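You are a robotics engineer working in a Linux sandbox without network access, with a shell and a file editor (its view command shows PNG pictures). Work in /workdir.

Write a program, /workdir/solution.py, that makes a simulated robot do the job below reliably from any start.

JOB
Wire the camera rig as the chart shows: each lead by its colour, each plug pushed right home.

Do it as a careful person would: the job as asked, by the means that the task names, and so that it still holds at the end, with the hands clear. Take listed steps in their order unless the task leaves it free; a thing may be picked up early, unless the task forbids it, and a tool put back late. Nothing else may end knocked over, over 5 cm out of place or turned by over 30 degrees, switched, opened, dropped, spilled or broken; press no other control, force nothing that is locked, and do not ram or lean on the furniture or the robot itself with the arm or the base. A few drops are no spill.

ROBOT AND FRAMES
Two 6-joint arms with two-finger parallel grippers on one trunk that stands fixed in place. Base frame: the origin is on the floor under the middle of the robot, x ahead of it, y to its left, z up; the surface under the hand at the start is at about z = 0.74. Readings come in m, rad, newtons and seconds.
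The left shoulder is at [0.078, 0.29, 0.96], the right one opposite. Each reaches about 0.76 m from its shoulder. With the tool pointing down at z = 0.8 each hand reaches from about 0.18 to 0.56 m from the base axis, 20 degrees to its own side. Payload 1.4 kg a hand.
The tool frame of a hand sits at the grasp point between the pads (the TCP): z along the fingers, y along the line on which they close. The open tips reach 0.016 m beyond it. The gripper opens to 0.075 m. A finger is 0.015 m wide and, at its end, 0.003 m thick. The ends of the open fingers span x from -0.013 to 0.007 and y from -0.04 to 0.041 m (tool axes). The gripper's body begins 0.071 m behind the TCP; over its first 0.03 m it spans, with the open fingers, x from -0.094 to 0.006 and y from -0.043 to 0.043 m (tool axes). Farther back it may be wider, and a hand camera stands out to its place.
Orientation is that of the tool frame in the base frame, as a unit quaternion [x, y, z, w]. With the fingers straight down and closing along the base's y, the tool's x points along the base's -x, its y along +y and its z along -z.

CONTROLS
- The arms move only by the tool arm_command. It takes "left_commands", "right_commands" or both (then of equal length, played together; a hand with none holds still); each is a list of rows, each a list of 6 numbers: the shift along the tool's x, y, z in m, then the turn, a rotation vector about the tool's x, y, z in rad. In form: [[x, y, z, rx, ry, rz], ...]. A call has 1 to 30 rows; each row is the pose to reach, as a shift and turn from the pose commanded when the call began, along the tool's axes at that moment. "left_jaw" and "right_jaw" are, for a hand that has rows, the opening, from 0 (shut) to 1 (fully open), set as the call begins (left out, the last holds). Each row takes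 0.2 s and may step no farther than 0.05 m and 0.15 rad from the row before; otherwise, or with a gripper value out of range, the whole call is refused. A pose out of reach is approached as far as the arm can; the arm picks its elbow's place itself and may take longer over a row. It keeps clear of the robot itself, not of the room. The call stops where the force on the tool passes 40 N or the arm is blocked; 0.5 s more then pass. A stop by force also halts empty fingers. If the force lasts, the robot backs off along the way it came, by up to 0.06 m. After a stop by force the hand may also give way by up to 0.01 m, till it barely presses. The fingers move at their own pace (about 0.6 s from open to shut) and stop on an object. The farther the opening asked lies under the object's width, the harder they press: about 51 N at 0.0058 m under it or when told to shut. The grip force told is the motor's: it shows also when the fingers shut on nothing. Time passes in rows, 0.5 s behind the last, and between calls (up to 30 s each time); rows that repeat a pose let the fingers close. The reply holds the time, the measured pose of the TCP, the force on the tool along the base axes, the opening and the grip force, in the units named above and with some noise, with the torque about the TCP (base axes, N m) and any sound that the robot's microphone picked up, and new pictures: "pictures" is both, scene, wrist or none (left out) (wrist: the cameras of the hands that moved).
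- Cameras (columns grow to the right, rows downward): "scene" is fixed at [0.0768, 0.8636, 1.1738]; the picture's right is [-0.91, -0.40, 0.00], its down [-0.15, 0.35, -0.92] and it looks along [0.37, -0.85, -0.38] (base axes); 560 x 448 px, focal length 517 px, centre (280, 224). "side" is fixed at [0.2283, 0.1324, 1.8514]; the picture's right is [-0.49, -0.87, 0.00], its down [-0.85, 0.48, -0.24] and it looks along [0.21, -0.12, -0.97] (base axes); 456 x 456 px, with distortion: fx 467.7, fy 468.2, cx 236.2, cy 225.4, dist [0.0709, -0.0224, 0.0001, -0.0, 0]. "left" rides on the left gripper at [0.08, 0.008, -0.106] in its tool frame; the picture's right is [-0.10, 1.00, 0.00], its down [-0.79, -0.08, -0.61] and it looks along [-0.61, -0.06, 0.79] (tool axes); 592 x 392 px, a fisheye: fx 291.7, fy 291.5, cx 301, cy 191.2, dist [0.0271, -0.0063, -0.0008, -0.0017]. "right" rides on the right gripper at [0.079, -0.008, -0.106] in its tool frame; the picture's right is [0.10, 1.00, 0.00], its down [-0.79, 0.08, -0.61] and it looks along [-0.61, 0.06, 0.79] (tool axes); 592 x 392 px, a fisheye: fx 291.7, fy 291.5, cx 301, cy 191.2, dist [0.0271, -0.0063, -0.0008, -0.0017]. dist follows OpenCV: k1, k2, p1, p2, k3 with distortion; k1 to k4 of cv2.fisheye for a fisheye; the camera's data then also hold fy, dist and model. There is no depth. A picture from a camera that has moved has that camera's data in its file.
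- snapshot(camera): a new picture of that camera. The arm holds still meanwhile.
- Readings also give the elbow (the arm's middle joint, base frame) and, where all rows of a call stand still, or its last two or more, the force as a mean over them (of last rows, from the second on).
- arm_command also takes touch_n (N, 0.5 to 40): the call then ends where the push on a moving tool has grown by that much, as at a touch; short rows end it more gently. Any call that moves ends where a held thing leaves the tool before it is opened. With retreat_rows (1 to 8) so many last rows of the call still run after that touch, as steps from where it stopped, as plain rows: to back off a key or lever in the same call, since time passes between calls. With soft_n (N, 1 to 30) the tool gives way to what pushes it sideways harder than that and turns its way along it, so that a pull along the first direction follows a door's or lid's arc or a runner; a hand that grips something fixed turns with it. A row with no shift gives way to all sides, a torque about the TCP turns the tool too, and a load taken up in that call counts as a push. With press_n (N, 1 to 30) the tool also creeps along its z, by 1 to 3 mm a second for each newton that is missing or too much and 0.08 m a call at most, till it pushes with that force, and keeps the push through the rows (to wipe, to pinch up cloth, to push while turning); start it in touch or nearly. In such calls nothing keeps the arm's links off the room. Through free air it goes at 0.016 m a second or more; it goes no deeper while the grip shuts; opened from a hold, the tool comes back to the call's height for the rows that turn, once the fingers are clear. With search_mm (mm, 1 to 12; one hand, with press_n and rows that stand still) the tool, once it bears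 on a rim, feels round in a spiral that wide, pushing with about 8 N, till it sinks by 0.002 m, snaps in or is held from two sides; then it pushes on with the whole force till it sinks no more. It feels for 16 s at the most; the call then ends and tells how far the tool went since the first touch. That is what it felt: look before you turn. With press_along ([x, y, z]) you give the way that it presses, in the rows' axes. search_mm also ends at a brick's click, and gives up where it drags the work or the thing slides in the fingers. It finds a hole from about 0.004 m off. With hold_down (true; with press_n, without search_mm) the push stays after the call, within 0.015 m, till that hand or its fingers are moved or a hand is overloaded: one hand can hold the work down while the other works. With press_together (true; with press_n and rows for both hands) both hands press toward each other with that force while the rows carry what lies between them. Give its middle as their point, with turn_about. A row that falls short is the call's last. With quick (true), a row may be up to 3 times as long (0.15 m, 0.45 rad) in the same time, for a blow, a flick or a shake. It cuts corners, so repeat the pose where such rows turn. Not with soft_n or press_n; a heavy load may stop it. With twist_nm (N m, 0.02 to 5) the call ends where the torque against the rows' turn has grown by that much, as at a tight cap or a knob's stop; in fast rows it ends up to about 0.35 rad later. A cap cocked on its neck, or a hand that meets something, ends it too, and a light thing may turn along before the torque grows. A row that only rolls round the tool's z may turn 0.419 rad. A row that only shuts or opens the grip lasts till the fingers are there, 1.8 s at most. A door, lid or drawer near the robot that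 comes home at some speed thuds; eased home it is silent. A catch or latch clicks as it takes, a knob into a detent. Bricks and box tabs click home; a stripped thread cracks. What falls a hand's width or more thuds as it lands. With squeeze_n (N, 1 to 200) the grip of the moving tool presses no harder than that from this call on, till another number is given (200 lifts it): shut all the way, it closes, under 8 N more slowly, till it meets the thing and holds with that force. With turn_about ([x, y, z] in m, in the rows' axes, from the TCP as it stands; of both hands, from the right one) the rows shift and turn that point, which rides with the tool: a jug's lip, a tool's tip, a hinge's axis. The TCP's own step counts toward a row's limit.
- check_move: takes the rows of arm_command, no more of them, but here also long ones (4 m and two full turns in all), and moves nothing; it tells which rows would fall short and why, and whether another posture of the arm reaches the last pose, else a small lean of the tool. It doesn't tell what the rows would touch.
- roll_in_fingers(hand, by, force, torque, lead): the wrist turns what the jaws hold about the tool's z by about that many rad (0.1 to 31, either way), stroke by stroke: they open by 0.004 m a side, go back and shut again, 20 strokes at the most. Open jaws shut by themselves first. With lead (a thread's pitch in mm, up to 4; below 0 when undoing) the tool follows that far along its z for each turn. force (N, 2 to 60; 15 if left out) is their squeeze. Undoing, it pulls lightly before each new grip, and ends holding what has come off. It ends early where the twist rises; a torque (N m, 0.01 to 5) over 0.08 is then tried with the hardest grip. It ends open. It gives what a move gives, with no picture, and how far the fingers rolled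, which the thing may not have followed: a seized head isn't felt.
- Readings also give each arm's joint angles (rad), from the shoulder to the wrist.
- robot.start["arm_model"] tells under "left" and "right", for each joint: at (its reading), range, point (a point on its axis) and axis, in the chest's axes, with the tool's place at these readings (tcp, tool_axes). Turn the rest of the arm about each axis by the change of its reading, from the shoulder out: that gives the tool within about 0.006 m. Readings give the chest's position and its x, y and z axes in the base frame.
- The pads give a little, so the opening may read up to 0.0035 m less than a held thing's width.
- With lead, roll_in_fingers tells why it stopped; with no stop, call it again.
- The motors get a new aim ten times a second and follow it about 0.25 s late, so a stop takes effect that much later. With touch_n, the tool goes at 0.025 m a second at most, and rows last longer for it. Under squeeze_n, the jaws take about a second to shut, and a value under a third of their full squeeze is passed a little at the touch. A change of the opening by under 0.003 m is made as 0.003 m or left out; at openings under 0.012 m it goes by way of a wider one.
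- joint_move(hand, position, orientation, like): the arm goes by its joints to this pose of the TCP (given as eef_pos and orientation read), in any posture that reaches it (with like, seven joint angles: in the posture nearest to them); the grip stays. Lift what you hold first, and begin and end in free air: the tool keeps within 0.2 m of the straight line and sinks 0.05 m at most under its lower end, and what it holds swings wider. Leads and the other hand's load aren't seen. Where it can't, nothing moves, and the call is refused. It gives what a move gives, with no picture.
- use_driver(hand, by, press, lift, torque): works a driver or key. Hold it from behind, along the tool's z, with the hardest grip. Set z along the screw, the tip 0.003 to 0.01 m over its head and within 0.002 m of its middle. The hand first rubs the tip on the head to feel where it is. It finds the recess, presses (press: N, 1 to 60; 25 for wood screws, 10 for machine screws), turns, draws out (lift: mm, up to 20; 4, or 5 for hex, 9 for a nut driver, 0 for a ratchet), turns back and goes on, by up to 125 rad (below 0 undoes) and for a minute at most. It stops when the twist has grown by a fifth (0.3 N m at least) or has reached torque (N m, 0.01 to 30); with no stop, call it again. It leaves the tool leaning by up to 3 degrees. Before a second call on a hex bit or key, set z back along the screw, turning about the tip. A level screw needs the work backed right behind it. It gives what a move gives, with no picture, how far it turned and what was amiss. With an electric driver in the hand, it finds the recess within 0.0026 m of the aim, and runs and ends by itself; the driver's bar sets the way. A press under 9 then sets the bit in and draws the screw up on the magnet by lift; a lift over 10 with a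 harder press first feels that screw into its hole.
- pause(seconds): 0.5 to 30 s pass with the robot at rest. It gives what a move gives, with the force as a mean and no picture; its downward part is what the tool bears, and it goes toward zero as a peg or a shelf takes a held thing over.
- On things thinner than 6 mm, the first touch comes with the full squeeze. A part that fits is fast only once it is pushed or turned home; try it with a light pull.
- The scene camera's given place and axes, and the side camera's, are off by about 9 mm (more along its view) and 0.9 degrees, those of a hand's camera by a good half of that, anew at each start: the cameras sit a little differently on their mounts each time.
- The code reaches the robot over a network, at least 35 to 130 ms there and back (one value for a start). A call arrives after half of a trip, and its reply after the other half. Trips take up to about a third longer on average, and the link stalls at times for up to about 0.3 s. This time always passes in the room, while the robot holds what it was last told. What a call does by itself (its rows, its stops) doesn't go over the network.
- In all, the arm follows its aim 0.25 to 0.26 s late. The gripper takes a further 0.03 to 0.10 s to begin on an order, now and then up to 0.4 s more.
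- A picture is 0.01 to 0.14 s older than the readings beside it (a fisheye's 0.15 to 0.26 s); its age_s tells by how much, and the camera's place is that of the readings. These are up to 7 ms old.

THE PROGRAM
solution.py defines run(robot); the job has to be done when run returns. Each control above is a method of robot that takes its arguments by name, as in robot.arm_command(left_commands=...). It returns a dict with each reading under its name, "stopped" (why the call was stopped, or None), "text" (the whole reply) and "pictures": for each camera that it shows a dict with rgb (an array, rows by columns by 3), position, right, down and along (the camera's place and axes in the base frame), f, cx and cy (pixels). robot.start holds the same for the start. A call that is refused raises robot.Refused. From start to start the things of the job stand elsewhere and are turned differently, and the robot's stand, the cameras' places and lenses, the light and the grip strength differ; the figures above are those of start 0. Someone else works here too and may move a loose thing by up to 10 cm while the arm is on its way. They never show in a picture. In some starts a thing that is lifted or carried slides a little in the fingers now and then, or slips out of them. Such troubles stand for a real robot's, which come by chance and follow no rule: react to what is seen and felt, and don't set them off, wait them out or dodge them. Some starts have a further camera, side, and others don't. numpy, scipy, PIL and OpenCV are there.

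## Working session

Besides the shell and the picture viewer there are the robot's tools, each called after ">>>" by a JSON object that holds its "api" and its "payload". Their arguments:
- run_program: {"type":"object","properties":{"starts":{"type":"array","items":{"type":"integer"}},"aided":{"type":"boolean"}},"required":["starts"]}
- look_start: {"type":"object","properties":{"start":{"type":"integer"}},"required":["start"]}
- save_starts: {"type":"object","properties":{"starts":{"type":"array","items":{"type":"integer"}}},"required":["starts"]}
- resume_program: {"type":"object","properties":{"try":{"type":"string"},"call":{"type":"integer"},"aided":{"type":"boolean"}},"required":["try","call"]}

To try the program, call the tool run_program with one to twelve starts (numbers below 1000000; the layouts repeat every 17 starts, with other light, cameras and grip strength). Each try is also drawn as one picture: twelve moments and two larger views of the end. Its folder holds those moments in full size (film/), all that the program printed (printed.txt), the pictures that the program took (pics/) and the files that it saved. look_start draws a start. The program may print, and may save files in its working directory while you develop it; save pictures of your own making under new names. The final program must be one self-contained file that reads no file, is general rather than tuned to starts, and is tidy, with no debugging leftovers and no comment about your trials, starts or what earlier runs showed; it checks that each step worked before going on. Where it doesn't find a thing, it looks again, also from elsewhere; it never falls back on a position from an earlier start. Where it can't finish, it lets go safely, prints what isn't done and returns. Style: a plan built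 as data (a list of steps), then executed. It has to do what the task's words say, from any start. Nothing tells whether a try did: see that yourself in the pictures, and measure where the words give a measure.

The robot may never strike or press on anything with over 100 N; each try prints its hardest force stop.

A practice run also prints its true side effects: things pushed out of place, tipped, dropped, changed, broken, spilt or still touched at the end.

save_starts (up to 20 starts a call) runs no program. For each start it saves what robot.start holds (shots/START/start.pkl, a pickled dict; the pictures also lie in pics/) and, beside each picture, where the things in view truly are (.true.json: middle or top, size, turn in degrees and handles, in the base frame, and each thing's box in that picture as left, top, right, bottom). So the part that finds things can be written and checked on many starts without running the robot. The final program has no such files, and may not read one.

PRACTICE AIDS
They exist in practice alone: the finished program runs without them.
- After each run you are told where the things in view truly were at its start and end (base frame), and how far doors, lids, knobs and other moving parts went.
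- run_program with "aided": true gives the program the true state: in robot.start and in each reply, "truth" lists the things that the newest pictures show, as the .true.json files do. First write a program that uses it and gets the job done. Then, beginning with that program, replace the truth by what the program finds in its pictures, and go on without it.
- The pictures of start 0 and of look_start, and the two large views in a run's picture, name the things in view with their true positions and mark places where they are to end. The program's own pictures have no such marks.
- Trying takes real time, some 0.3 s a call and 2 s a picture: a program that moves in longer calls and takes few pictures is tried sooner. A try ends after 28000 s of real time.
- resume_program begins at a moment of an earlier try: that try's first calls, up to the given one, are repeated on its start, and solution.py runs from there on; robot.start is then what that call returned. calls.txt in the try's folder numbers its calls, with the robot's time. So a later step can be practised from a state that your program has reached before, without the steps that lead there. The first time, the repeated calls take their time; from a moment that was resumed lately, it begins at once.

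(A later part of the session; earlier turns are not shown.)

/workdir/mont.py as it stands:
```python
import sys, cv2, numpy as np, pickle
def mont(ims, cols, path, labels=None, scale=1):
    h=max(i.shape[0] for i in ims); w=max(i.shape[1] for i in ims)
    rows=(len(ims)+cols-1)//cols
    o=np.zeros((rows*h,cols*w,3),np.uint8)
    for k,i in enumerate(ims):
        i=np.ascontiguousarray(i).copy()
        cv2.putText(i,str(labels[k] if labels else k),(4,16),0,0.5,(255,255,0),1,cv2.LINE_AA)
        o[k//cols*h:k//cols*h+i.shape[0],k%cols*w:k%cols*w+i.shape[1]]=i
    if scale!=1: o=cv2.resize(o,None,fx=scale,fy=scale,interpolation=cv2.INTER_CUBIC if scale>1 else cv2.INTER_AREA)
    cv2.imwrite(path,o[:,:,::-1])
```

```bash
cd /workdir && cat sec.py raw.py endview.py summ.py; ls runs | tail -30; ls runs/*041*142* 2>/dev/null | head
```

```text
"""python sec.py RUN.START 'pattern' [kinds]: sections of the log"""
import sys,re
from dev import rundir
on=False; kinds=sys.argv[3].split(',') if len(sys.argv)>3 else None
rng=re.fullmatch(r'(\d+)-(\d+)',sys.argv[2])
for l in open(rundir(sys.argv[1])+'/out.txt'):
    if rng: m=re.match(r'\[(\d+)\]',l); on=m and int(rng[1])<=int(m[1])<=int(rng[2])
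    elif '=====' in l: on=re.search(sys.argv[2],l)
    if on and (not kinds or '=====' in l or 'SETB' in l or any(f' {k}' in l[:16] for k in kinds)):
        l=re.sub(r'\[\(\[.*\)\]','',l) if len(sys.argv)<5 else l
        print(re.sub(r' +',' ',l).replace('[ ','[').rstrip()[:200])
"""python raw.py RUN.START:call,call ... [-s scale] [-c cols] [-k crop]: raw pictures"""
import sys
from dev import *
from mont import mont
a=sys.argv[1:]; opt={'-s':'1','-c':'3','-k':'None'}
for k in opt:
    if k in a: i=a.index(k); opt[k]=a[i+1]; del a[i:i+2]
ims=[];lab=[];crop=eval(opt['-k']); sc=float(opt['-s'])
for x in a:
    run,calls=x.split(':'); st,log=load(run)
    for c in map(int,calls.split(',')):
        while not log[c-1][2]['pictures']: c+=1
        for p in unpack(log[c-1][2])['pictures'].values():
            im=np.rot90(p['rgb'],2); im=np.clip(im*(110/max(np.median(im),30)),0,255).astype(np.uint8)
            if crop: im=im[crop[1]:crop[3],crop[0]:crop[2]]
            ims.append(cv2.resize(im,None,fx=sc,fy=sc,interpolation=cv2.INTER_CUBIC)); lab.append(f'{run} {c}')
mont(ims,int(opt['-c']),'v/a.png',lab)
"""python endview.py RUN: for each start the last pictures that show the right end of the rig from the check"""
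import sys,glob,json,cv2,numpy as np
from mont import mont
ims=[];lab=[]
for d in sorted(glob.glob(f'runs/{int(sys.argv[1]):03d}_*'),key=lambda d:int(d.split('start')[1])):
    fs=sorted(glob.glob(d+'/pics/*_right.json'))
    last=[(f,json.load(open(f))) for f in fs[-8:]]
    last=[(f,j) for f,j in last if j['position'][2]>0.9 and j['position'][0]>0.38][-3:]
    f,j=min(last,key=lambda x:x[1]['position'][1])
    im=np.rot90(cv2.imread(f[:-4]+'png')[:,:,::-1],2); im=np.clip(im*(110/max(np.median(im),30)),0,255).astype(np.uint8)
    ims.append(im[190:380,40:480]); lab.append(d.split('start')[1]+' '+f[-14:-11])
mont(ims,3,'v/a.png',lab)
"""python summ.py RUN: one line a start"""
import sys,re,glob,collections
for d in sorted(glob.glob(f'runs/{int(sys.argv[1]):03d}_*'),key=lambda d:int(d.split('start')[1])):
    L=open(d+'/out.txt').read().split('\n'); o=[]
    for l in L:
        m=re.match(r'\[(\d+)\] (===== search \w+|===== press home \S+|===== \w+|tow \w+|SETBACK .*)',l)
        if m:
            t=m[2]
            o.append(f'{m[1]}:'+t[6:8] if re.fullmatch(r'===== \w+',t) else '>'+t[4:6] if t[:3]=='tow' else '?'+t[13:15] if 'search' in t else f'PRESS({t[17:]})' if 'press' in t[:12] else '!'+t.split()[1]+'('+' '.join(t.split()[-2:])+')')
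        if re.match(r'\[\d+\] (topple|parting)',l): o.append(l.split()[1][:4].upper())
        if 'pop' in l and '!!' in l: o.append('POP')
    print(d.split('start')[1],' '.join(o))
033_start129
033_start130
033_start131
033_start135
033_start145
039_start1006
039_start1016
039_start1026
039_start1040
039_start1044
039_start1050
039_start1054
039_start1069
039_start1070
039_start1093
039_start120
039_start145
040_start1026
041_start137
041_start140
041_start142
041_start146
041_start147
041_start157
041_start159
041_start162
041_start164
041_start176
041_start179
041_start193
calls.txt
film
film.png
log.pkl
out.txt
pics
printed.txt
solution.py
```

```bash
cd /workdir && cat dev.py build.py rp.py
```

```text
"""Development helpers: recorder, replay, debug views."""
import pickle, glob, os, sys, time, json
import numpy as np, cv2
from scipy.spatial.transform import Rotation
np.set_printoptions(suppress=True,linewidth=250,precision=1,floatmode='fixed')
def pp(P): return np.r_[P.p*1000,np.degrees(Rotation.from_matrix(P.R).as_rotvec())]
def dd(d): return np.r_[d[:3]*1000,np.degrees(d[3:])]
def notes(r): return [l for l in r['text'].split('\n') if not l.startswith(('left_','right_','chest','t:','left joints','right joints'))]
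def pack(r):
    r=dict(r); r['pictures']={k:{**p,'rgb':cv2.imencode('.png',p['rgb'],[cv2.IMWRITE_PNG_COMPRESSION,1])[1]} for k,p in r.get('pictures',{}).items()}
    return r
def unpack(r):
    r=dict(r); r['pictures']={k:{**p,'rgb':cv2.imdecode(p['rgb'],1)} for k,p in r['pictures'].items()}
    return r
def rundir(n):
    a,_,b=str(n).partition('.')
    return glob.glob(f'/workdir/runs/{int(a):03d}_'+(f'start{b}' if b else '*'))[0]
def load(n):
    f=open(rundir(n)+'/log.pkl','rb'); first=pickle.load(f)
    if isinstance(first,tuple): return first
    log=[]
    try:
        while True: log.append(pickle.load(f))
    except (EOFError,pickle.UnpicklingError): return first,log
class Rec:
    """Records calls; replays the first n calls of an earlier run before it goes live."""
    def __init__(s,robot,run=None,n=0):
        s.r=robot; s.log=[]; s.old=[]; s.t=0
        s.Refused=robot.Refused if robot else RuntimeError
        if run is None: s.start=robot.start
        else:
            st,log=load(run); s.start=unpack(st); s.old=log[:n]
        s.f=open('log.pkl','wb') if robot else None
        s.put(pack(s.start))
    def put(s,x):
        if s.f: pickle.dump(x,s.f); s.f.flush()
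    def __getattr__(s,n):
        def g(**k):
            i=len(s.log)
            if i<len(s.old):
                m,k0,r=s.old[i]; assert m==n,(i,m,n); s.put(s.old[i]); s.old[i]=None; r=unpack(r)
            else:
                if s.r is None: raise EOFError
                r=getattr(s.r,n)(**k); s.put((n,k,pack(r)))
            s.log.append(n)
            s.t=r.get('t',s.t); s.last=r
            if r.get('stopped') or r.get('heard') or 'short' in r['text']: D.say('  !!',n,[l[:90] for l in notes(r) if 'so far' not in l])
            return r
        return g
    def save(s): pass
class D:
    robot=None; views=[]; store=False; out=None; cap=480
    @classmethod
    def say(c,*a): print(f'[{len(c.robot.log)}]',*a,file=c.out or sys.stdout,flush=True)
    @classmethod
    def keep(c,tag,view,plugs,*a):
        c.say(tag,*a)
        if c.store and c.store(len(c.robot.log),tag): c.views.append((len(c.robot.log),tag,view,list(plugs)))
    @classmethod
    def truth(c,hand,colour):
        return [(t['centre'],t.get('yaw'),t.get('tilt')) for t in hand.reply.get('truth',[]) if t['name']==colour+' plug' and t['centre'][2]>.76]
def show(view,plugs=(),scale=2,crop=None,front=None,mask=False,rot=True):
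    im=np.clip(view.rgb*1.25,0,255).astype(np.uint8)
    if mask: im[view.open==0]//=2
    im=cv2.resize(im,None,fx=scale,fy=scale,interpolation=cv2.INTER_CUBIC)
    def dots(uv,c,r=0):
        for u in (uv+.5)*scale-.5:
            if np.isfinite(u).all() and abs(u).max()<1e4: cv2.circle(im,(round(u[0]),round(u[1])),r,c,-1)
    for shape,pose in plugs:
        if (view.camera.inv()@pose.p)[2]>.02: dots(view.project(shape.outline(view,pose)[-2]),(0,255,255))
    if front is not None: dots(view.project(front.points),(255,0,0),1)
    if crop is not None:
        x0,y0,x1,y1=[int(c*scale) for c in crop]; im=im[max(y0,0):y1,max(x0,0):x1]
    return np.ascontiguousarray(np.rot90(im,2)) if rot else im
def harness(run,robot,old=None,n=0):
    D.robot=Rec(robot,old,n)
    if robot is not None: D.out=open('out.txt','w')
    import io,contextlib
    buf=io.StringIO()
    try:
        with contextlib.redirect_stdout(buf if robot is not None else sys.stdout): run(D.robot)
    finally:
        if robot is not None:
            L=buf.getvalue().strip().split('\n'); print(len(D.robot.log),'calls',len(L)-1,'setbacks;',L[-1])
"""python build.py [dev [RUN N] | final] -> solution.py"""
import sys
def source(dev):
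    job=open('/workdir/job.py').read().split('\n')[1:]
    lines=open('/workdir/lib.py').read().rstrip('\n').split('\n')+['']+job
    if dev: return '\n'.join(lines)
    return '\n'.join(l for l in lines if not l.endswith('#dev'))
if __name__=='__main__':
    if sys.argv[1]=='final': out=source(False)
    else:
        old=f",'{sys.argv[2]}',{int(sys.argv[3])}" if len(sys.argv)>2 else ''
        out=source(True)+f"\nimport sys; sys.path.insert(0,'/workdir')\nfrom dev import D,pp,dd,harness\n_run=run\ndef run(robot): harness(_run,robot{old})\n"
    open('/workdir/solution.py','w').write(out)
"""python rp.py RUN "[calls]" [crop] [scale] [cols]: replays a run with its own code and draws views"""
import sys, io, contextlib
from dev import *
from mont import mont
def replay(run,want,upto=10**6,quiet=True,src=None):
    g={'__name__':'x'}; exec(compile(src or open(rundir(run)+'/solution.py').read(),'sol','exec'),g)
    D.store=want; D.views=[]
    try:
        with contextlib.redirect_stdout(io.StringIO() if quiet else sys.stdout): harness(g['_run'],None,run,upto)
    except EOFError as e:
        tb=e.__traceback__
        while tb:
            if 'job' in tb.tb_frame.f_locals: g['JOB']=tb.tb_frame.f_locals['job']
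            tb=tb.tb_next
    return g
if __name__=='__main__':
    idx=eval(sys.argv[2]); crop=eval(sys.argv[3]) if len(sys.argv)>3 else None
    sc=float(sys.argv[4]) if len(sys.argv)>4 else (2.5 if crop else 1)
    g=replay(sys.argv[1],lambda i,t:i in idx,max(idx)); F=g['Front']()
    V=list({i:(i,t,v,p) for i,t,v,p in D.views}.values())
    mont([show(v,p,sc,crop,front=F) for i,t,v,p in V],int(sys.argv[5]) if len(sys.argv)>5 else 3,'v/a.png',[f'{i} {t}' for i,t,v,p in V])
```

```bash
cd /workdir && python sec.py 41.137 228-423 tow,put,note,way,width,seat,parting,topple | cut -c1-190
```

```text
[229] note 31 [0.1 -0.1 -1.2 0.2 -0.0 0.0] ye(-68,97,20 s1.40 c0.04 v0.00 t22) gr(-12,111,31 s1.20 c0.00 v0.00 t22) gr(-40,153,31 s1.34 c0.00 v0.00 t22) re(-109,193,8 s1.36 c0.03 v0.00 t15) 
[230] note 32 [0.1 -0.1 0.7 -0.3 -0.2 0.0] ye(-58,19,14 s1.32 c0.08 v0.00 t22) re(-109,194,8 s1.34 c0.03 v0.00 t15) re(-115,243,8 s1.34 c0.03 v0.00 t13) wh(-48,372,12 s1.23 c0.00 v0.00 t22) 
[230] ===== yellow TRIGGER/SYNC A [-58.2 19.1 -35.3 0.0 0.0 13.8] try 1
[231] note 17 [-0.4 0.4 0.8 -0.3 0.1 -0.1] gr(-12,112,31 s1.29 c0.00 v0.00 t10) gr(-39,154,32 s1.33 c0.00 v0.00 t8) re(-108,193,8 s1.31 c0.00 v0.00 t2) re(-114,241,8 s1.34 c0.00 v0.00 t6) wh
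[231] tow green left [-39.1 153.9 -35.9 0.0 0.0 31.7] [-24.0 0.0 0.0 0.0 0.0 0.0] 24 False lean 0 0.0
[234] width 0.0159 50.3
[234] put down [-56.0 189.9 -35.8 0.0 0.0 45.0]
[234] way [-38.3 153.9 -32.8] top -15
[239] note 25 [-0.3 -0.1 1.2 -0.1 0.0 -0.0] gr(-12,112,32 s1.29 c0.00 v0.00 t7) gr(-57,187,44 s1.17 c0.00 v0.00 t7) re(-108,193,8 s1.30 c0.00 v0.00 t3) re(-114,242,8 s1.32 c0.00 v0.00 t11)
[240] note 31 [0.2 -0.4 -0.3 0.2 -0.2 0.1] ye(-58,19,13 s1.31 c0.16 v0.00 t22) gr(-57,187,44 s1.23 c0.00 v0.00 t22) re(-115,243,8 s1.35 c0.06 v0.00 t14) re(-109,194,8 s1.37 c0.03 v0.00 t15) 
[241] note 31 [-0.2 0.1 -0.9 0.4 0.0 -0.0] ye(-68,97,20 s1.40 c0.05 v0.00 t22) gr(-11,111,30 s1.24 c0.00 v0.00 t22) gr(-57,186,44 s1.29 c0.00 v0.00 t22) re(-109,193,8 s1.37 c0.07 v0.00 t15) 
[241] ===== yellow TRIGGER/SYNC A [-58.2 18.9 -35.3 0.0 0.0 13.4] try 1
[242] note 15 [-1.0 -0.3 0.6 -0.1 0.2 -0.1] ye(-67,97,20 s1.38 c0.02 v0.00 t2) gr(-12,112,32 s1.21 c0.00 v0.00 t12) gr(-57,187,45 s1.22 c0.00 v0.00 t11) re(-108,192,8 s1.35 c0.00 v0.00 t6) r
[242] tow green left [-12.0 112.0 -35.9 0.0 0.0 31.8] [-29.0 0.0 0.0 0.0 0.0 0.0] 35 False lean 0 0.0
[245] width 0.0159 49.8
[245] put down [-56.0 132.0 -35.8 0.0 0.0 14.4]
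[245] way [-66.0 111.6 -31.5] top -15
[250] note 22 [-0.2 -0.1 0.9 -0.1 -0.0 0.2] ye(-58,19,11 s1.34 c0.08 v0.00 t8) gr(-57,132,23 s1.23 c0.00 v0.00 t9) gr(-80,161,28 s1.33 c0.00 v0.00 t5) re(-108,193,8 s1.33 c0.08 v0.00 t1) re(
[251] note 26 [0.4 -0.4 -0.1 0.2 -0.2 0.1] ye(-58,18,11 s1.37 c0.08 v0.00 t22) gr(-57,132,23 s1.26 c0.00 v0.00 t22) gr(-81,160,28 s1.34 c0.00 v0.00 t22) re(-109,193,8 s1.33 c0.11 v0.00 t15) 
[252] note 31 [-0.0 0.2 -1.1 0.3 0.1 0.0] ye(-107,99,27 s1.35 c0.16 v0.00 t17) gr(-57,132,24 s1.26 c0.00 v0.00 t22) gr(-81,161,29 s1.35 c0.00 v0.00 t22) re(-109,192,8 s1.36 c0.00 v0.00 t16) 
[252] ===== yellow TRIGGER/SYNC A [-58.3 18.4 -35.3 0.0 0.0 11.1] try 1
[254] note 27 [0.1 0.0 -0.4 -0.1 -0.0 0.0] ye(-108,98,28 s1.41 c0.12 v0.00 t3) ye(-59,18,12 s1.37 c0.03 v0.00 t6) gr(-58,131,24 s1.28 c0.00 v0.00 t14) gr(-81,159,29 s1.36 c0.00 v0.00 t13) re
[257] width 0.0113 49.7
[257] way [-55.7 18.3 -31.4] top 20
[269] seat TRIGGER/SYNC A 25 [1.0 -0.0 -0.4 0.1 0.4 -0.3] 0.86 1.0 [1.0 0.6]
[269] note 25 [0.3 0.5 0.2 0.0 -0.2 -0.1] gr(-58,133,28 s1.39 c0.00 v0.00 t0)
[271] note 19 [0.1 -0.9 0.1 -0.1 -0.2 0.1] ye(-106,100,36 s1.33 c0.20 v0.00 t22) gr(-58,133,26 s1.24 c0.00 v0.00 t22) gr(-81,161,29 s1.34 c0.00 v0.00 t22) re(-109,193,8 s1.33 c0.07 v0.00 t15
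[272] note 24 [0.1 -0.1 0.7 -0.4 -0.1 0.1] ye(-106,101,36 s1.14 c0.20 v0.00 t22) re(-109,194,7 s1.36 c0.06 v0.00 t15) re(-115,243,8 s1.36 c0.05 v0.00 t13) wh(-48,372,11 s1.23 c0.00 v0.00 t22
[272] ===== yellow CAMERA A/SYNC [-106.0 101.0 -35.3 0.0 0.0 35.7] try 1
[273] note 14 [-0.5 0.7 -0.6 0.2 0.1 -0.0] ye(-106,100,36 s1.30 c0.17 v0.00 t7) gr(-58,133,27 s1.31 c0.00 v0.00 t17) gr(-82,161,30 s1.28 c0.00 v0.00 t16) re(-109,192,8 s1.35 c0.00 v0.00 t19)
[276] width 0.0116 50.2
[276] way [-101.9 99.2 -30.7] top 0
[287] seat CAMERA A/SYNC 24 [1.2 -0.2 -0.2 0.0 -0.0 0.7] 0.97 1.0 [1.2 0.9]
[287] note 24 [-0.1 -0.4 0.9 -0.1 -0.1 0.0] gr(-28,218,41 s1.40 c0.00 v0.00 t8)
[288] note 19 [0.7 -0.4 0.6 -0.2 -0.4 0.2] re(-109,194,6 s1.31 c0.07 v0.00 t15) re(-115,243,7 s1.35 c0.03 v0.00 t13) wh(-48,373,12 s1.33 c0.00 v0.00 t22) wh(-57,421,12 s1.21 c0.00 v0.00 t22)
[289] note 16 [0.8 -0.5 -0.2 -0.4 -0.1 0.1] re(-109,195,6 s1.25 c0.02 v0.00 t19) re(-115,244,7 s1.16 c0.00 v0.00 t16) wh(-48,373,11 s1.40 c0.00 v0.00 t22) wh(-57,422,11 s1.25 c0.00 v0.00 t22
[289] ===== search green
[290] note 27 [0.1 -0.1 -0.4 0.5 -0.2 -0.1] gr(-29,218,41 s1.30 c0.00 v0.00 t22) re(-109,193,7 s1.33 c0.05 v0.00 t15) re(-115,242,7 s1.35 c0.01 v0.00 t14) wh(-48,372,12 s1.20 c0.00 v0.00 t22
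[291] note 21 [-0.1 -0.3 -0.1 -0.1 -0.0 0.1] re(-115,243,8 s1.36 c0.04 v0.00 t13) re(-109,193,6 s1.32 c0.08 v0.00 t15) wh(-48,373,11 s1.30 c0.00 v0.00 t22) wh(-58,422,12 s1.16 c0.00 v0.00 t2
[292] note 29 [-0.2 0.3 -1.0 0.4 0.0 -0.1] gr(-28,218,41 s1.36 c0.00 v0.00 t22) re(-109,193,8 s1.35 c0.02 v0.00 t15) re(-115,242,8 s1.35 c0.00 v0.00 t16)
[293] note 19 [0.5 0.2 0.6 -0.7 -0.2 0.2] re(-109,195,7 s1.27 c0.06 v0.00 t18) re(-115,244,7 s1.16 c0.03 v0.00 t15) wh(-48,373,11 s1.34 c0.00 v0.00 t22) wh(-57,421,11 s1.22 c0.00 v0.00 t22)
[294] note 28 [-0.8 0.4 -0.5 0.3 0.2 -0.1] gr(-28,218,40 s1.31 c0.00 v0.00 t22)
[295] note 19 [-0.1 -0.3 -0.1 0.0 -0.1 0.0] gr(-29,218,41 s1.36 c0.00 v0.00 t22) wh(-48,372,12 s1.21 c0.00 v0.00 t10) wh(-58,421,13 s1.19 c0.00 v0.00 t6)
[296] note 26 [-0.6 0.3 -0.7 0.4 0.1 -0.1] gr(-29,218,42 s1.38 c0.00 v0.00 t21) re(-108,192,8 s1.37 c0.00 v0.00 t1)
[297] note 21 [0.8 0.1 0.3 -0.5 -0.2 0.1] gr(-28,218,39 s1.30 c0.00 v0.00 t22) re(-108,196,6 s1.28 c0.06 v0.00 t2) wh(-48,373,11 s1.34 c0.00 v0.00 t9) wh(-57,421,12 s1.22 c0.00 v0.00 t8)
[298] note 8 [0.9 0.2 -0.7 0.3 -0.5 -0.2] grE(-30,218,41 s0.94 c0.00 v0.00 t7) re(-115,243,8 s1.24 c0.06 v0.00 t22) re(-109,194,8 s1.32 c0.04 v0.02 t22) wh(-48,373,12 s1.22 c0.00 v0.00 t22) 
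[299] note 6 [0.2 -0.1 -0.0 -0.1 -0.2 -0.1] re(-115,244,8 s1.34 c0.06 v0.00 t22) wh(-48,373,12 s1.33 c0.00 v0.00 t22) wh(-58,422,11 s1.22 c0.00 v0.00 t22)
[300] note 11 [-0.4 0.1 -0.1 0.3 -0.0 -0.1] gr(-28,217,40 s1.33 c0.00 v0.00 t22) re(-109,193,8 s1.33 c0.00 v0.00 t22) re(-115,242,8 s1.35 c0.00 v0.00 t22)
[301] note 0 [0.0 0.0 0.0 0.0 0.0 0.0] wh(-59,424,11 s1.19 c0.00 v0.00 t22) wh(-49,375,11 s1.34 c0.00 v0.00 t22)
[302] note 33 [-1.4 1.1 -0.7 0.0 0.3 -0.3] re(-109,193,8 s1.36 c0.05 v0.00 t1) re(-116,242,8 s1.36 c0.00 v0.00 t2)
[303] note 23 [0.1 -0.6 0.2 -0.2 -0.1 -0.0] gr(-28,218,39 s1.31 c0.00 v0.00 t22) re(-110,194,7 s1.12 c0.03 v0.00 t1)
[304] note 30 [-0.4 0.4 -0.8 0.4 0.0 0.0] re(-110,192,9 s1.37 c0.00 v0.00 t3)
[305] note 26 [1.4 -0.6 0.4 -0.6 -0.1 0.0] gr(-28,218,39 s1.26 c0.00 v0.00 t22) re(-116,244,6 s1.19 c0.01 v0.00 t0) re(-109,196,6 s1.31 c0.05 v0.00 t4) wh(-58,422,13 s0.96 c0.00 v0.00 t10) w
[306] note 26 [-0.6 1.8 -0.7 0.6 0.0 -0.1]
[307] seat NETWORK/LAN 26 [3.5 0.5 0.2 -0.2 1.0 -0.3] 0.18 0.0 [3.5 -8.8]
[307] seat RECORDER/LAN 26 [3.7 -0.4 0.1 -0.1 0.5 0.9] 0.19 0.0 [3.7 -8.8]
[307] seat RECORDER/CAM A 26 [-0.6 -1.7 0.1 0.1 0.9 20.6] 0.08 0.0 [1.8 -5.3 -0.8 -1.1 -7.1 -0.6]
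[308] seat RECORDER/CAM B 33 [-2.0 -0.0 -0.1 -0.0 -0.7 0.4] 0.12 0.0 [-2.0 -2.2 -0.8 -1.5 -2.4 -2.6]
[308] seat CAMERA A/DATA 33 [-1.5 0.9 0.0 -0.0 0.5 -10.9] 0.12 0.0 [-1.6 -10.7 -3.1 -1.5 -1.1 0.3]
[308] seat CAMERA A/SYNC 33 [1.2 -0.4 -0.5 0.1 -0.1 0.6] 0.98 1.0 [1.2 1.0]
[308] seat CAMERA B/DATA 33 [-2.4 0.0 0.1 0.0 0.1 -0.1] 0.08 0.0 [-2.0 -2.4 -2.5 -2.4 -1.4 -0.6]
[310] seat CAMERA B/SYNC 29 [0.6 0.1 -0.3 -0.0 0.2 1.0] 0.99 1.0 [0.7 0.6]
[310] seat TRIGGER/SYNC A 29 [1.1 0.1 -0.5 0.1 -0.6 -0.4] 1.0 1.0 [1.1 0.9]
[310] seat TRIGGER/SYNC B 29 [0.8 -0.1 -0.4 0.0 -0.1 -0.3] 0.78 1.0 [0.8 0.6]
[310] seat TRIGGER/POWER 29 [1.2 -0.3 -0.6 -0.1 -0.6 -0.5] 1.0 1.0 [1.2 1.0]
[311] seat SUPPLY/TRIGGER 14 [1.3 0.3 -0.6 -0.0 -0.9 0.4] 1.0 1.0 [1.3 1.1]
[311] seat SUPPLY/LAMP 14 [1.0 0.1 -0.5 0.2 -0.6 -0.4] 1.0 1.0 [1.0 0.9]
[311] seat LAMP/POWER 14 [1.3 -0.4 -0.5 -0.0 0.9 0.0] 1.0 1.0 [1.3 1.1]
[311] ===== green CAMERA B/DATA [-28.3 217.7 -35.9 0.0 0.0 39.2] try 1
[313] note 21 [-0.1 0.8 0.9 -0.1 -0.2 -0.3] gr(-29,218,41 s1.34 c0.00 v0.00 t22) re(-109,194,6 s1.24 c0.05 v0.00 t7) re(-115,243,8 s1.35 c0.02 v0.00 t6) wh(-48,373,12 s1.15 c0.00 v0.00 t21) 
[313] tow red left [-109.1 193.7 -36.0 0.0 0.0 6.4] [-24.0 0.0 0.0 0.0 0.0 0.0] 24 False lean 0 0.05
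[316] width 0.0162 49.9
[316] put down [-56.0 241.7 -35.8 0.0 0.0 17.1]
[316] way [-105.9 194.3 -35.0] top -15
[321] note 23 [-0.0 0.1 -0.3 -0.1 0.0 0.0] gr(-29,218,40 s1.34 c0.00 v0.00 t18) re(-72,239,25 s1.18 c0.22 v0.00 t6) re(-144,243,-178 s1.00 c0.07 v0.00 t5) wh(-48,372,12 s1.24 c0.00 v0.00 t16
[322] note 20 [0.4 -0.1 0.1 0.2 -0.3 0.1] re(-72,239,25 s1.24 c0.32 v0.00 t22) re(-113,244,1 s1.41 c0.09 v0.00 t15) wh(-48,373,11 s1.32 c0.00 v0.00 t22) wh(-57,421,12 s1.20 c0.00 v0.00 t22)
[323] note 16 [0.2 -0.1 0.0 -0.3 -0.1 0.1] re(-72,240,25 s1.31 c0.48 v0.00 t22) re(-113,245,1 s1.22 c0.01 v0.00 t19) wh(-48,373,11 s1.41 c0.01 v0.00 t22) wh(-57,422,11 s1.34 c0.00 v0.00 t22)
[323] ===== green CAMERA B/DATA [-28.6 218.0 -35.8 0.0 0.0 40.2] try 1
[324] note 18 [-0.6 -0.3 -0.2 0.1 0.1 -0.0] gr(-28,218,40 s1.31 c0.00 v0.00 t9) re(-72,239,26 s1.33 c0.18 v0.00 t5) re(-112,243,1 s1.29 c0.00 v0.00 t2) wh(-57,421,13 s1.13 c0.00 v0.00 t22) w
[324] tow green left [-28.4 217.7 -35.9 0.0 0.0 40.3] [-24.0 0.0 0.0 0.0 0.0 0.0] 35 False lean 0 0.0
[327] width 0.0159 50.0
[327] put down [-56.0 173.7 -35.8 0.0 0.0 34.4]
[327] way [-30.0 217.1 -31.9] top -15
[332] note 21 [0.0 0.7 -0.0 0.1 0.0 0.1] gr(-49,192,44 s1.19 c0.00 v0.00 t11) re(-72,239,26 s1.33 c0.20 v0.00 t11) re(-112,242,2 s1.34 c0.00 v0.00 t8) wh(-48,372,13 s1.16 c0.00 v0.00 t22)
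[333] note 24 [0.3 -0.3 -0.2 0.2 -0.2 0.1] re(-73,239,25 s1.32 c0.31 v0.00 t22) re(-113,243,1 s1.36 c0.07 v0.00 t14) wh(-48,373,12 s1.23 c0.00 v0.00 t22) wh(-58,421,12 s1.17 c0.00 v0.00 t22)
[334] note 21 [0.3 -0.0 0.1 -0.3 -0.1 0.1] re(-113,244,0 s1.30 c0.06 v0.00 t16) wh(-48,373,12 s1.23 c0.00 v0.00 t22) wh(-57,422,12 s1.32 c0.00 v0.00 t22)
[334] ===== green CAMERA B/DATA [-56.0 173.7 -35.8 0.0 0.0 34.4] try 2
[335] note 21 [-0.5 0.1 -0.4 0.0 0.1 -0.0] gr(-49,192,44 s1.23 c0.00 v0.00 t11) re(-72,238,26 s1.35 c0.20 v0.00 t11) re(-112,242,2 s1.34 c0.00 v0.00 t8) wh(-48,373,13 s1.16 c0.00 v0.00 t22)
[338] width 0.0162 50.2
[338] way [-45.3 189.4 -31.4] top 20
[346] seat CAMERA B/DATA 27 [1.1 -0.1 -0.4 0.1 -1.2 -0.4] 1.0 1.0 [1.1 0.8]
[346] note 27 [0.1 0.1 0.5 0.1 -0.1 0.1] gr(-91,142,99 s0.93 c0.00 v0.00 t9)
[347] note 24 [0.8 -0.6 0.4 0.0 -0.4 0.2] re(-73,239,26 s1.31 c0.31 v0.00 t22) re(-113,243,2 s1.35 c0.04 v0.00 t14) wh(-48,373,12 s1.20 c0.00 v0.00 t22) wh(-57,421,13 s1.20 c0.00 v0.00 t22)
[348] note 16 [0.4 -0.3 0.5 -0.3 -0.1 0.2] grE(-93,135,102 s1.24 c0.00 v0.00 t22) re(-72,239,25 s1.19 c0.35 v0.00 t22) re(-113,244,1 s1.38 c0.04 v0.00 t14) wh(-48,373,12 s1.33 c0.00 v0.00 t2
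[348] ===== green RECORDER/CAM B [-93.0 134.8 -33.3 0.0 0.0 102.0] try 1
[349] note 16 [-0.6 -0.1 -0.3 0.1 0.1 -0.0] gr(-91,140,99 s1.01 c0.00 v0.00 t13) re(-112,241,3 s1.33 c0.00 v0.00 t22)
[349] tow green left [-91.0 140.3 -35.8 0.0 0.0 99.5] [-24.0 0.0 0.0 0.0 0.0 0.0] 24 True lean 0 0.0
[353] width 0.0192 50.1
[353] put down [-91.0 140.3 -35.8 0.0 0.0 99.5]
[353] way [-86.6 139.3 -23.1] top -15
[358] note 18 [-0.4 -0.0 0.9 -0.0 0.0 0.0] gr(-92,139,116 s1.07 c0.00 v0.00 t14) re(-112,241,3 s1.33 c0.00 v0.00 t22)
[359] note 25 [0.5 0.3 -0.1 0.0 -0.3 -0.1] re(-73,239,26 s1.32 c0.28 v0.00 t22) re(-113,242,2 s1.35 c0.02 v0.00 t14) wh(-48,373,12 s1.21 c0.00 v0.00 t22) wh(-57,421,12 s1.23 c0.00 v0.00 t22)
[360] note 16 [0.2 -0.2 0.0 -0.2 -0.0 0.1] grE(-90,134,110 s1.21 c0.00 v0.00 t22) re(-73,239,25 s1.19 c0.35 v0.00 t22) re(-113,243,1 s1.38 c0.08 v0.00 t15) wh(-48,373,12 s1.30 c0.00 v0.00 t2
[360] ===== green RECORDER/CAM B [-90.2 133.7 -33.3 0.0 0.0 110.4] try 2
[361] note 17 [-0.9 -0.1 -0.4 0.2 0.2 -0.1] gr(-91,138,117 s1.04 c0.00 v0.00 t14) re(-112,241,2 s1.35 c0.00 v0.00 t22)
[361] tow green left [-91.3 137.8 -35.8 0.0 0.0 117.1] [-24.0 0.0 0.0 0.0 0.0 0.0] 24 True lean 0 0.0
[364] width 0.0111 50.1
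[364] put down [-122.0 109.8 -35.8 0.0 0.0 38.3]
[364] way [-90.8 109.6 -33.0] snared top 19
[368] topple 12.441359708477478
[371] note 10 [0.0 0.3 0.6 0.0 -0.0 0.1] gr(-145,117,129 s1.33 c0.00 v0.00 t22)
[372] note 21 [0.5 0.2 -0.6 -0.0 -0.2 0.0] re(-73,239,26 s1.30 c0.26 v0.00 t22) re(-113,242,2 s1.37 c0.03 v0.00 t15) wh(-48,373,12 s1.20 c0.00 v0.00 t22) wh(-58,421,13 s1.22 c0.00 v0.00 t22)
[373] note 19 [0.1 -0.0 0.3 -0.2 -0.1 0.0] gr(-142,117,120 s1.37 c0.00 v0.00 t22) re(-72,238,25 s1.32 c0.28 v0.00 t22) re(-113,243,1 s1.39 c0.04 v0.00 t14) wh(-48,373,11 s1.29 c0.00 v0.00 t2
[373] ===== green RECORDER/CAM B [-142.1 117.1 -35.8 0.0 0.0 120.3] try 3
[374] note 10 [-0.8 0.2 -0.1 0.1 0.1 -0.1] gr(-146,118,129 s1.31 c0.00 v0.00 t18)
[374] tow green left [-145.6 117.6 -35.8 0.0 0.0 129.0] [-24.0 0.0 0.0 0.0 0.0 0.0] 24 True lean 0 0.0
[378] width 0.0162 49.6
[378] put down [-145.6 117.6 -35.8 0.0 0.0 129.0]
[378] way [-141.0 89.1 -31.4] snared top 5
[383] note 10 [-0.4 0.1 1.4 -0.0 0.1 0.2] gr(-144,118,138 s1.31 c0.00 v0.00 t20)
[384] note 22 [0.8 -0.4 -1.2 -0.0 -0.3 0.0] gr(-142,118,131 s1.40 c0.00 v0.00 t0) re(-73,239,26 s1.34 c0.27 v0.00 t22) re(-113,242,2 s1.38 c0.01 v0.00 t14) wh(-48,372,12 s1.17 c0.00 v0.00 t2
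[385] note 20 [0.0 -0.1 -0.3 -0.2 -0.0 0.0] gr(-141,118,126 s1.34 c0.00 v0.00 t22) re(-72,239,25 s1.33 c0.33 v0.00 t22) re(-113,243,2 s1.40 c0.07 v0.00 t14) wh(-48,373,12 s1.29 c0.00 v0.00 t
[385] ===== green RECORDER/CAM B [-141.0 117.7 -35.8 0.0 0.0 126.0] try 4
[386] note 11 [-0.7 0.0 0.2 0.1 0.0 -0.0] gr(-145,118,137 s1.30 c0.00 v0.00 t19)
[386] tow green left [-144.8 117.9 -35.7 0.0 0.0 137.3] [-50.0 -0.3 -3.1 0.0 0.0 3.0] 24 True lean 0 0.0
[386] parting [12.8 15.4 -0.0]
[387] parting [20.4 24.6 -0.0]
[388] SETBACK pick the lead is not under the hand
[391] note 22 [-0.1 0.5 0.1 0.0 -0.2 -0.4] gr(-169,94,142 s1.32 c0.00 v0.00 t22) re(-73,239,26 s1.33 c0.31 v0.00 t22) re(-113,242,2 s1.36 c0.09 v0.00 t15) wh(-48,373,12 s1.21 c0.00 v0.00 t22
[392] note 19 [0.1 -0.3 0.6 -0.3 -0.0 0.3] gr(-169,93,140 s1.36 c0.00 v0.00 t22) re(-72,239,25 s1.33 c0.31 v0.00 t22) re(-113,243,1 s1.40 c0.02 v0.00 t14) wh(-48,373,11 s1.28 c0.00 v0.00 t22
[392] ===== green RECORDER/CAM B [-168.6 93.5 -35.8 0.0 0.0 139.7] try 5
[393] note 8 [-0.6 0.4 -0.1 0.2 0.1 0.1] gr(-171,92,150 s1.37 c0.00 v0.00 t22) re(-73,238,26 s1.30 c0.32 v0.04 t3)
[393] tow green left [-171.5 92.3 -35.8 0.0 0.0 149.8] [-24.0 0.0 0.0 0.0 0.0 0.0] 24 True lean 0 0.0
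[394] parting [5.0 6.2 -0.0]
[397] width 0.0162 49.8
[397] put down [-122.0 -15.7 -35.8 0.0 0.0 25.4]
[397] way [-164.9 71.7 -33.3] snared top 0
[403] note 10 [-0.6 0.5 -0.3 0.0 0.2 -0.1] gr(-95,17,69 s0.91 c0.19 v0.00 t22)
[404] note 24 [0.5 0.1 -0.5 0.0 -0.3 0.1] re(-72,238,26 s1.36 c0.28 v0.00 t22) re(-113,242,2 s1.35 c0.00 v0.00 t18)
[405] note 21 [0.0 -0.5 0.6 -0.2 -0.1 0.1] gr(-95,17,69 s1.25 c0.00 v0.00 t22) re(-73,239,26 s1.33 c0.28 v0.00 t22) re(-113,242,2 s1.38 c0.00 v0.00 t15) wh(-48,373,12 s1.20 c0.00 v0.00 t22) 
[405] ===== green RECORDER/CAM B [-94.6 17.5 -35.8 0.0 0.0 69.4] try 6
[406] note 12 [-0.6 -0.3 -0.4 0.1 0.0 0.1] gr(-93,16,59 s0.99 c0.14 v0.00 t9)
[406] tow green left [-93.4 16.0 -35.8 0.0 0.0 59.1] [-43.0 0.0 0.0 0.0 0.0 0.0] 24 False lean 0 0.0
[406] parting [-32.6 19.5 0.0]
[407] SETBACK pick the lead is not under the hand
[410] note 24 [0.2 0.7 -0.2 0.2 -0.1 -0.1] re(-72,238,26 s1.33 c0.24 v0.00 t22) re(-113,241,2 s1.33 c0.00 v0.00 t18)
[411] note 20 [0.4 -0.4 0.3 -0.2 -0.2 0.0] gr(-60,1,52 s1.03 c0.31 v0.00 t14) re(-73,239,26 s1.26 c0.31 v0.00 t22) re(-113,242,2 s1.37 c0.01 v0.00 t14) wh(-48,373,12 s1.23 c0.00 v0.00 t22)
[411] ===== green RECORDER/CAM B [-59.6 0.9 -35.8 0.0 0.0 51.8] try 7
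[413] note 14 [0.1 -0.6 0.3 -0.4 -0.1 0.2]
[413] tow green right [-59.6 0.9 -35.8 0.0 0.0 51.8] [-126.2 4.0 -3.0 0.0 0.0 -21.0] 24 False lean 0 0.0
[413] parting [2.0 -3.4 -0.0]
[416] width 0.0022 50.8
[416] put down [-110.0 28.9 -35.8 0.0 0.0 0.0]
[416] way [-76.1 -26.1 -31.8] snared top -32
[421] note 20 [0.9 -1.0 -1.5 -0.2 0.0 -0.1] gr(-90,-92,-62 s1.12 c0.04 v0.00 t0) re(-73,238,26 s1.36 c0.27 v0.00 t22) re(-113,241,3 s1.26 c0.00 v0.00 t13)
[422] note 22 [-0.2 0.9 0.3 -0.0 -0.3 -0.0] gr(-92,-88,-61 s1.12 c0.12 v0.00 t1) re(-73,238,27 s1.36 c0.18 v0.00 t22) re(-113,242,2 s1.33 c0.00 v0.00 t22)
[423] note 16 [0.3 0.4 0.5 0.3 -0.1 -0.2]
[423] ===== red CAMERA A/DATA [-72.5 238.4 -35.8 0.0 0.0 26.7] try 1
```

```bash
cd /workdir && python raw.py 41.137:231,241,252,271,272,275,290,310,312,323,334,348 -c 3 -s 0.8
```

```text
(no output)
```

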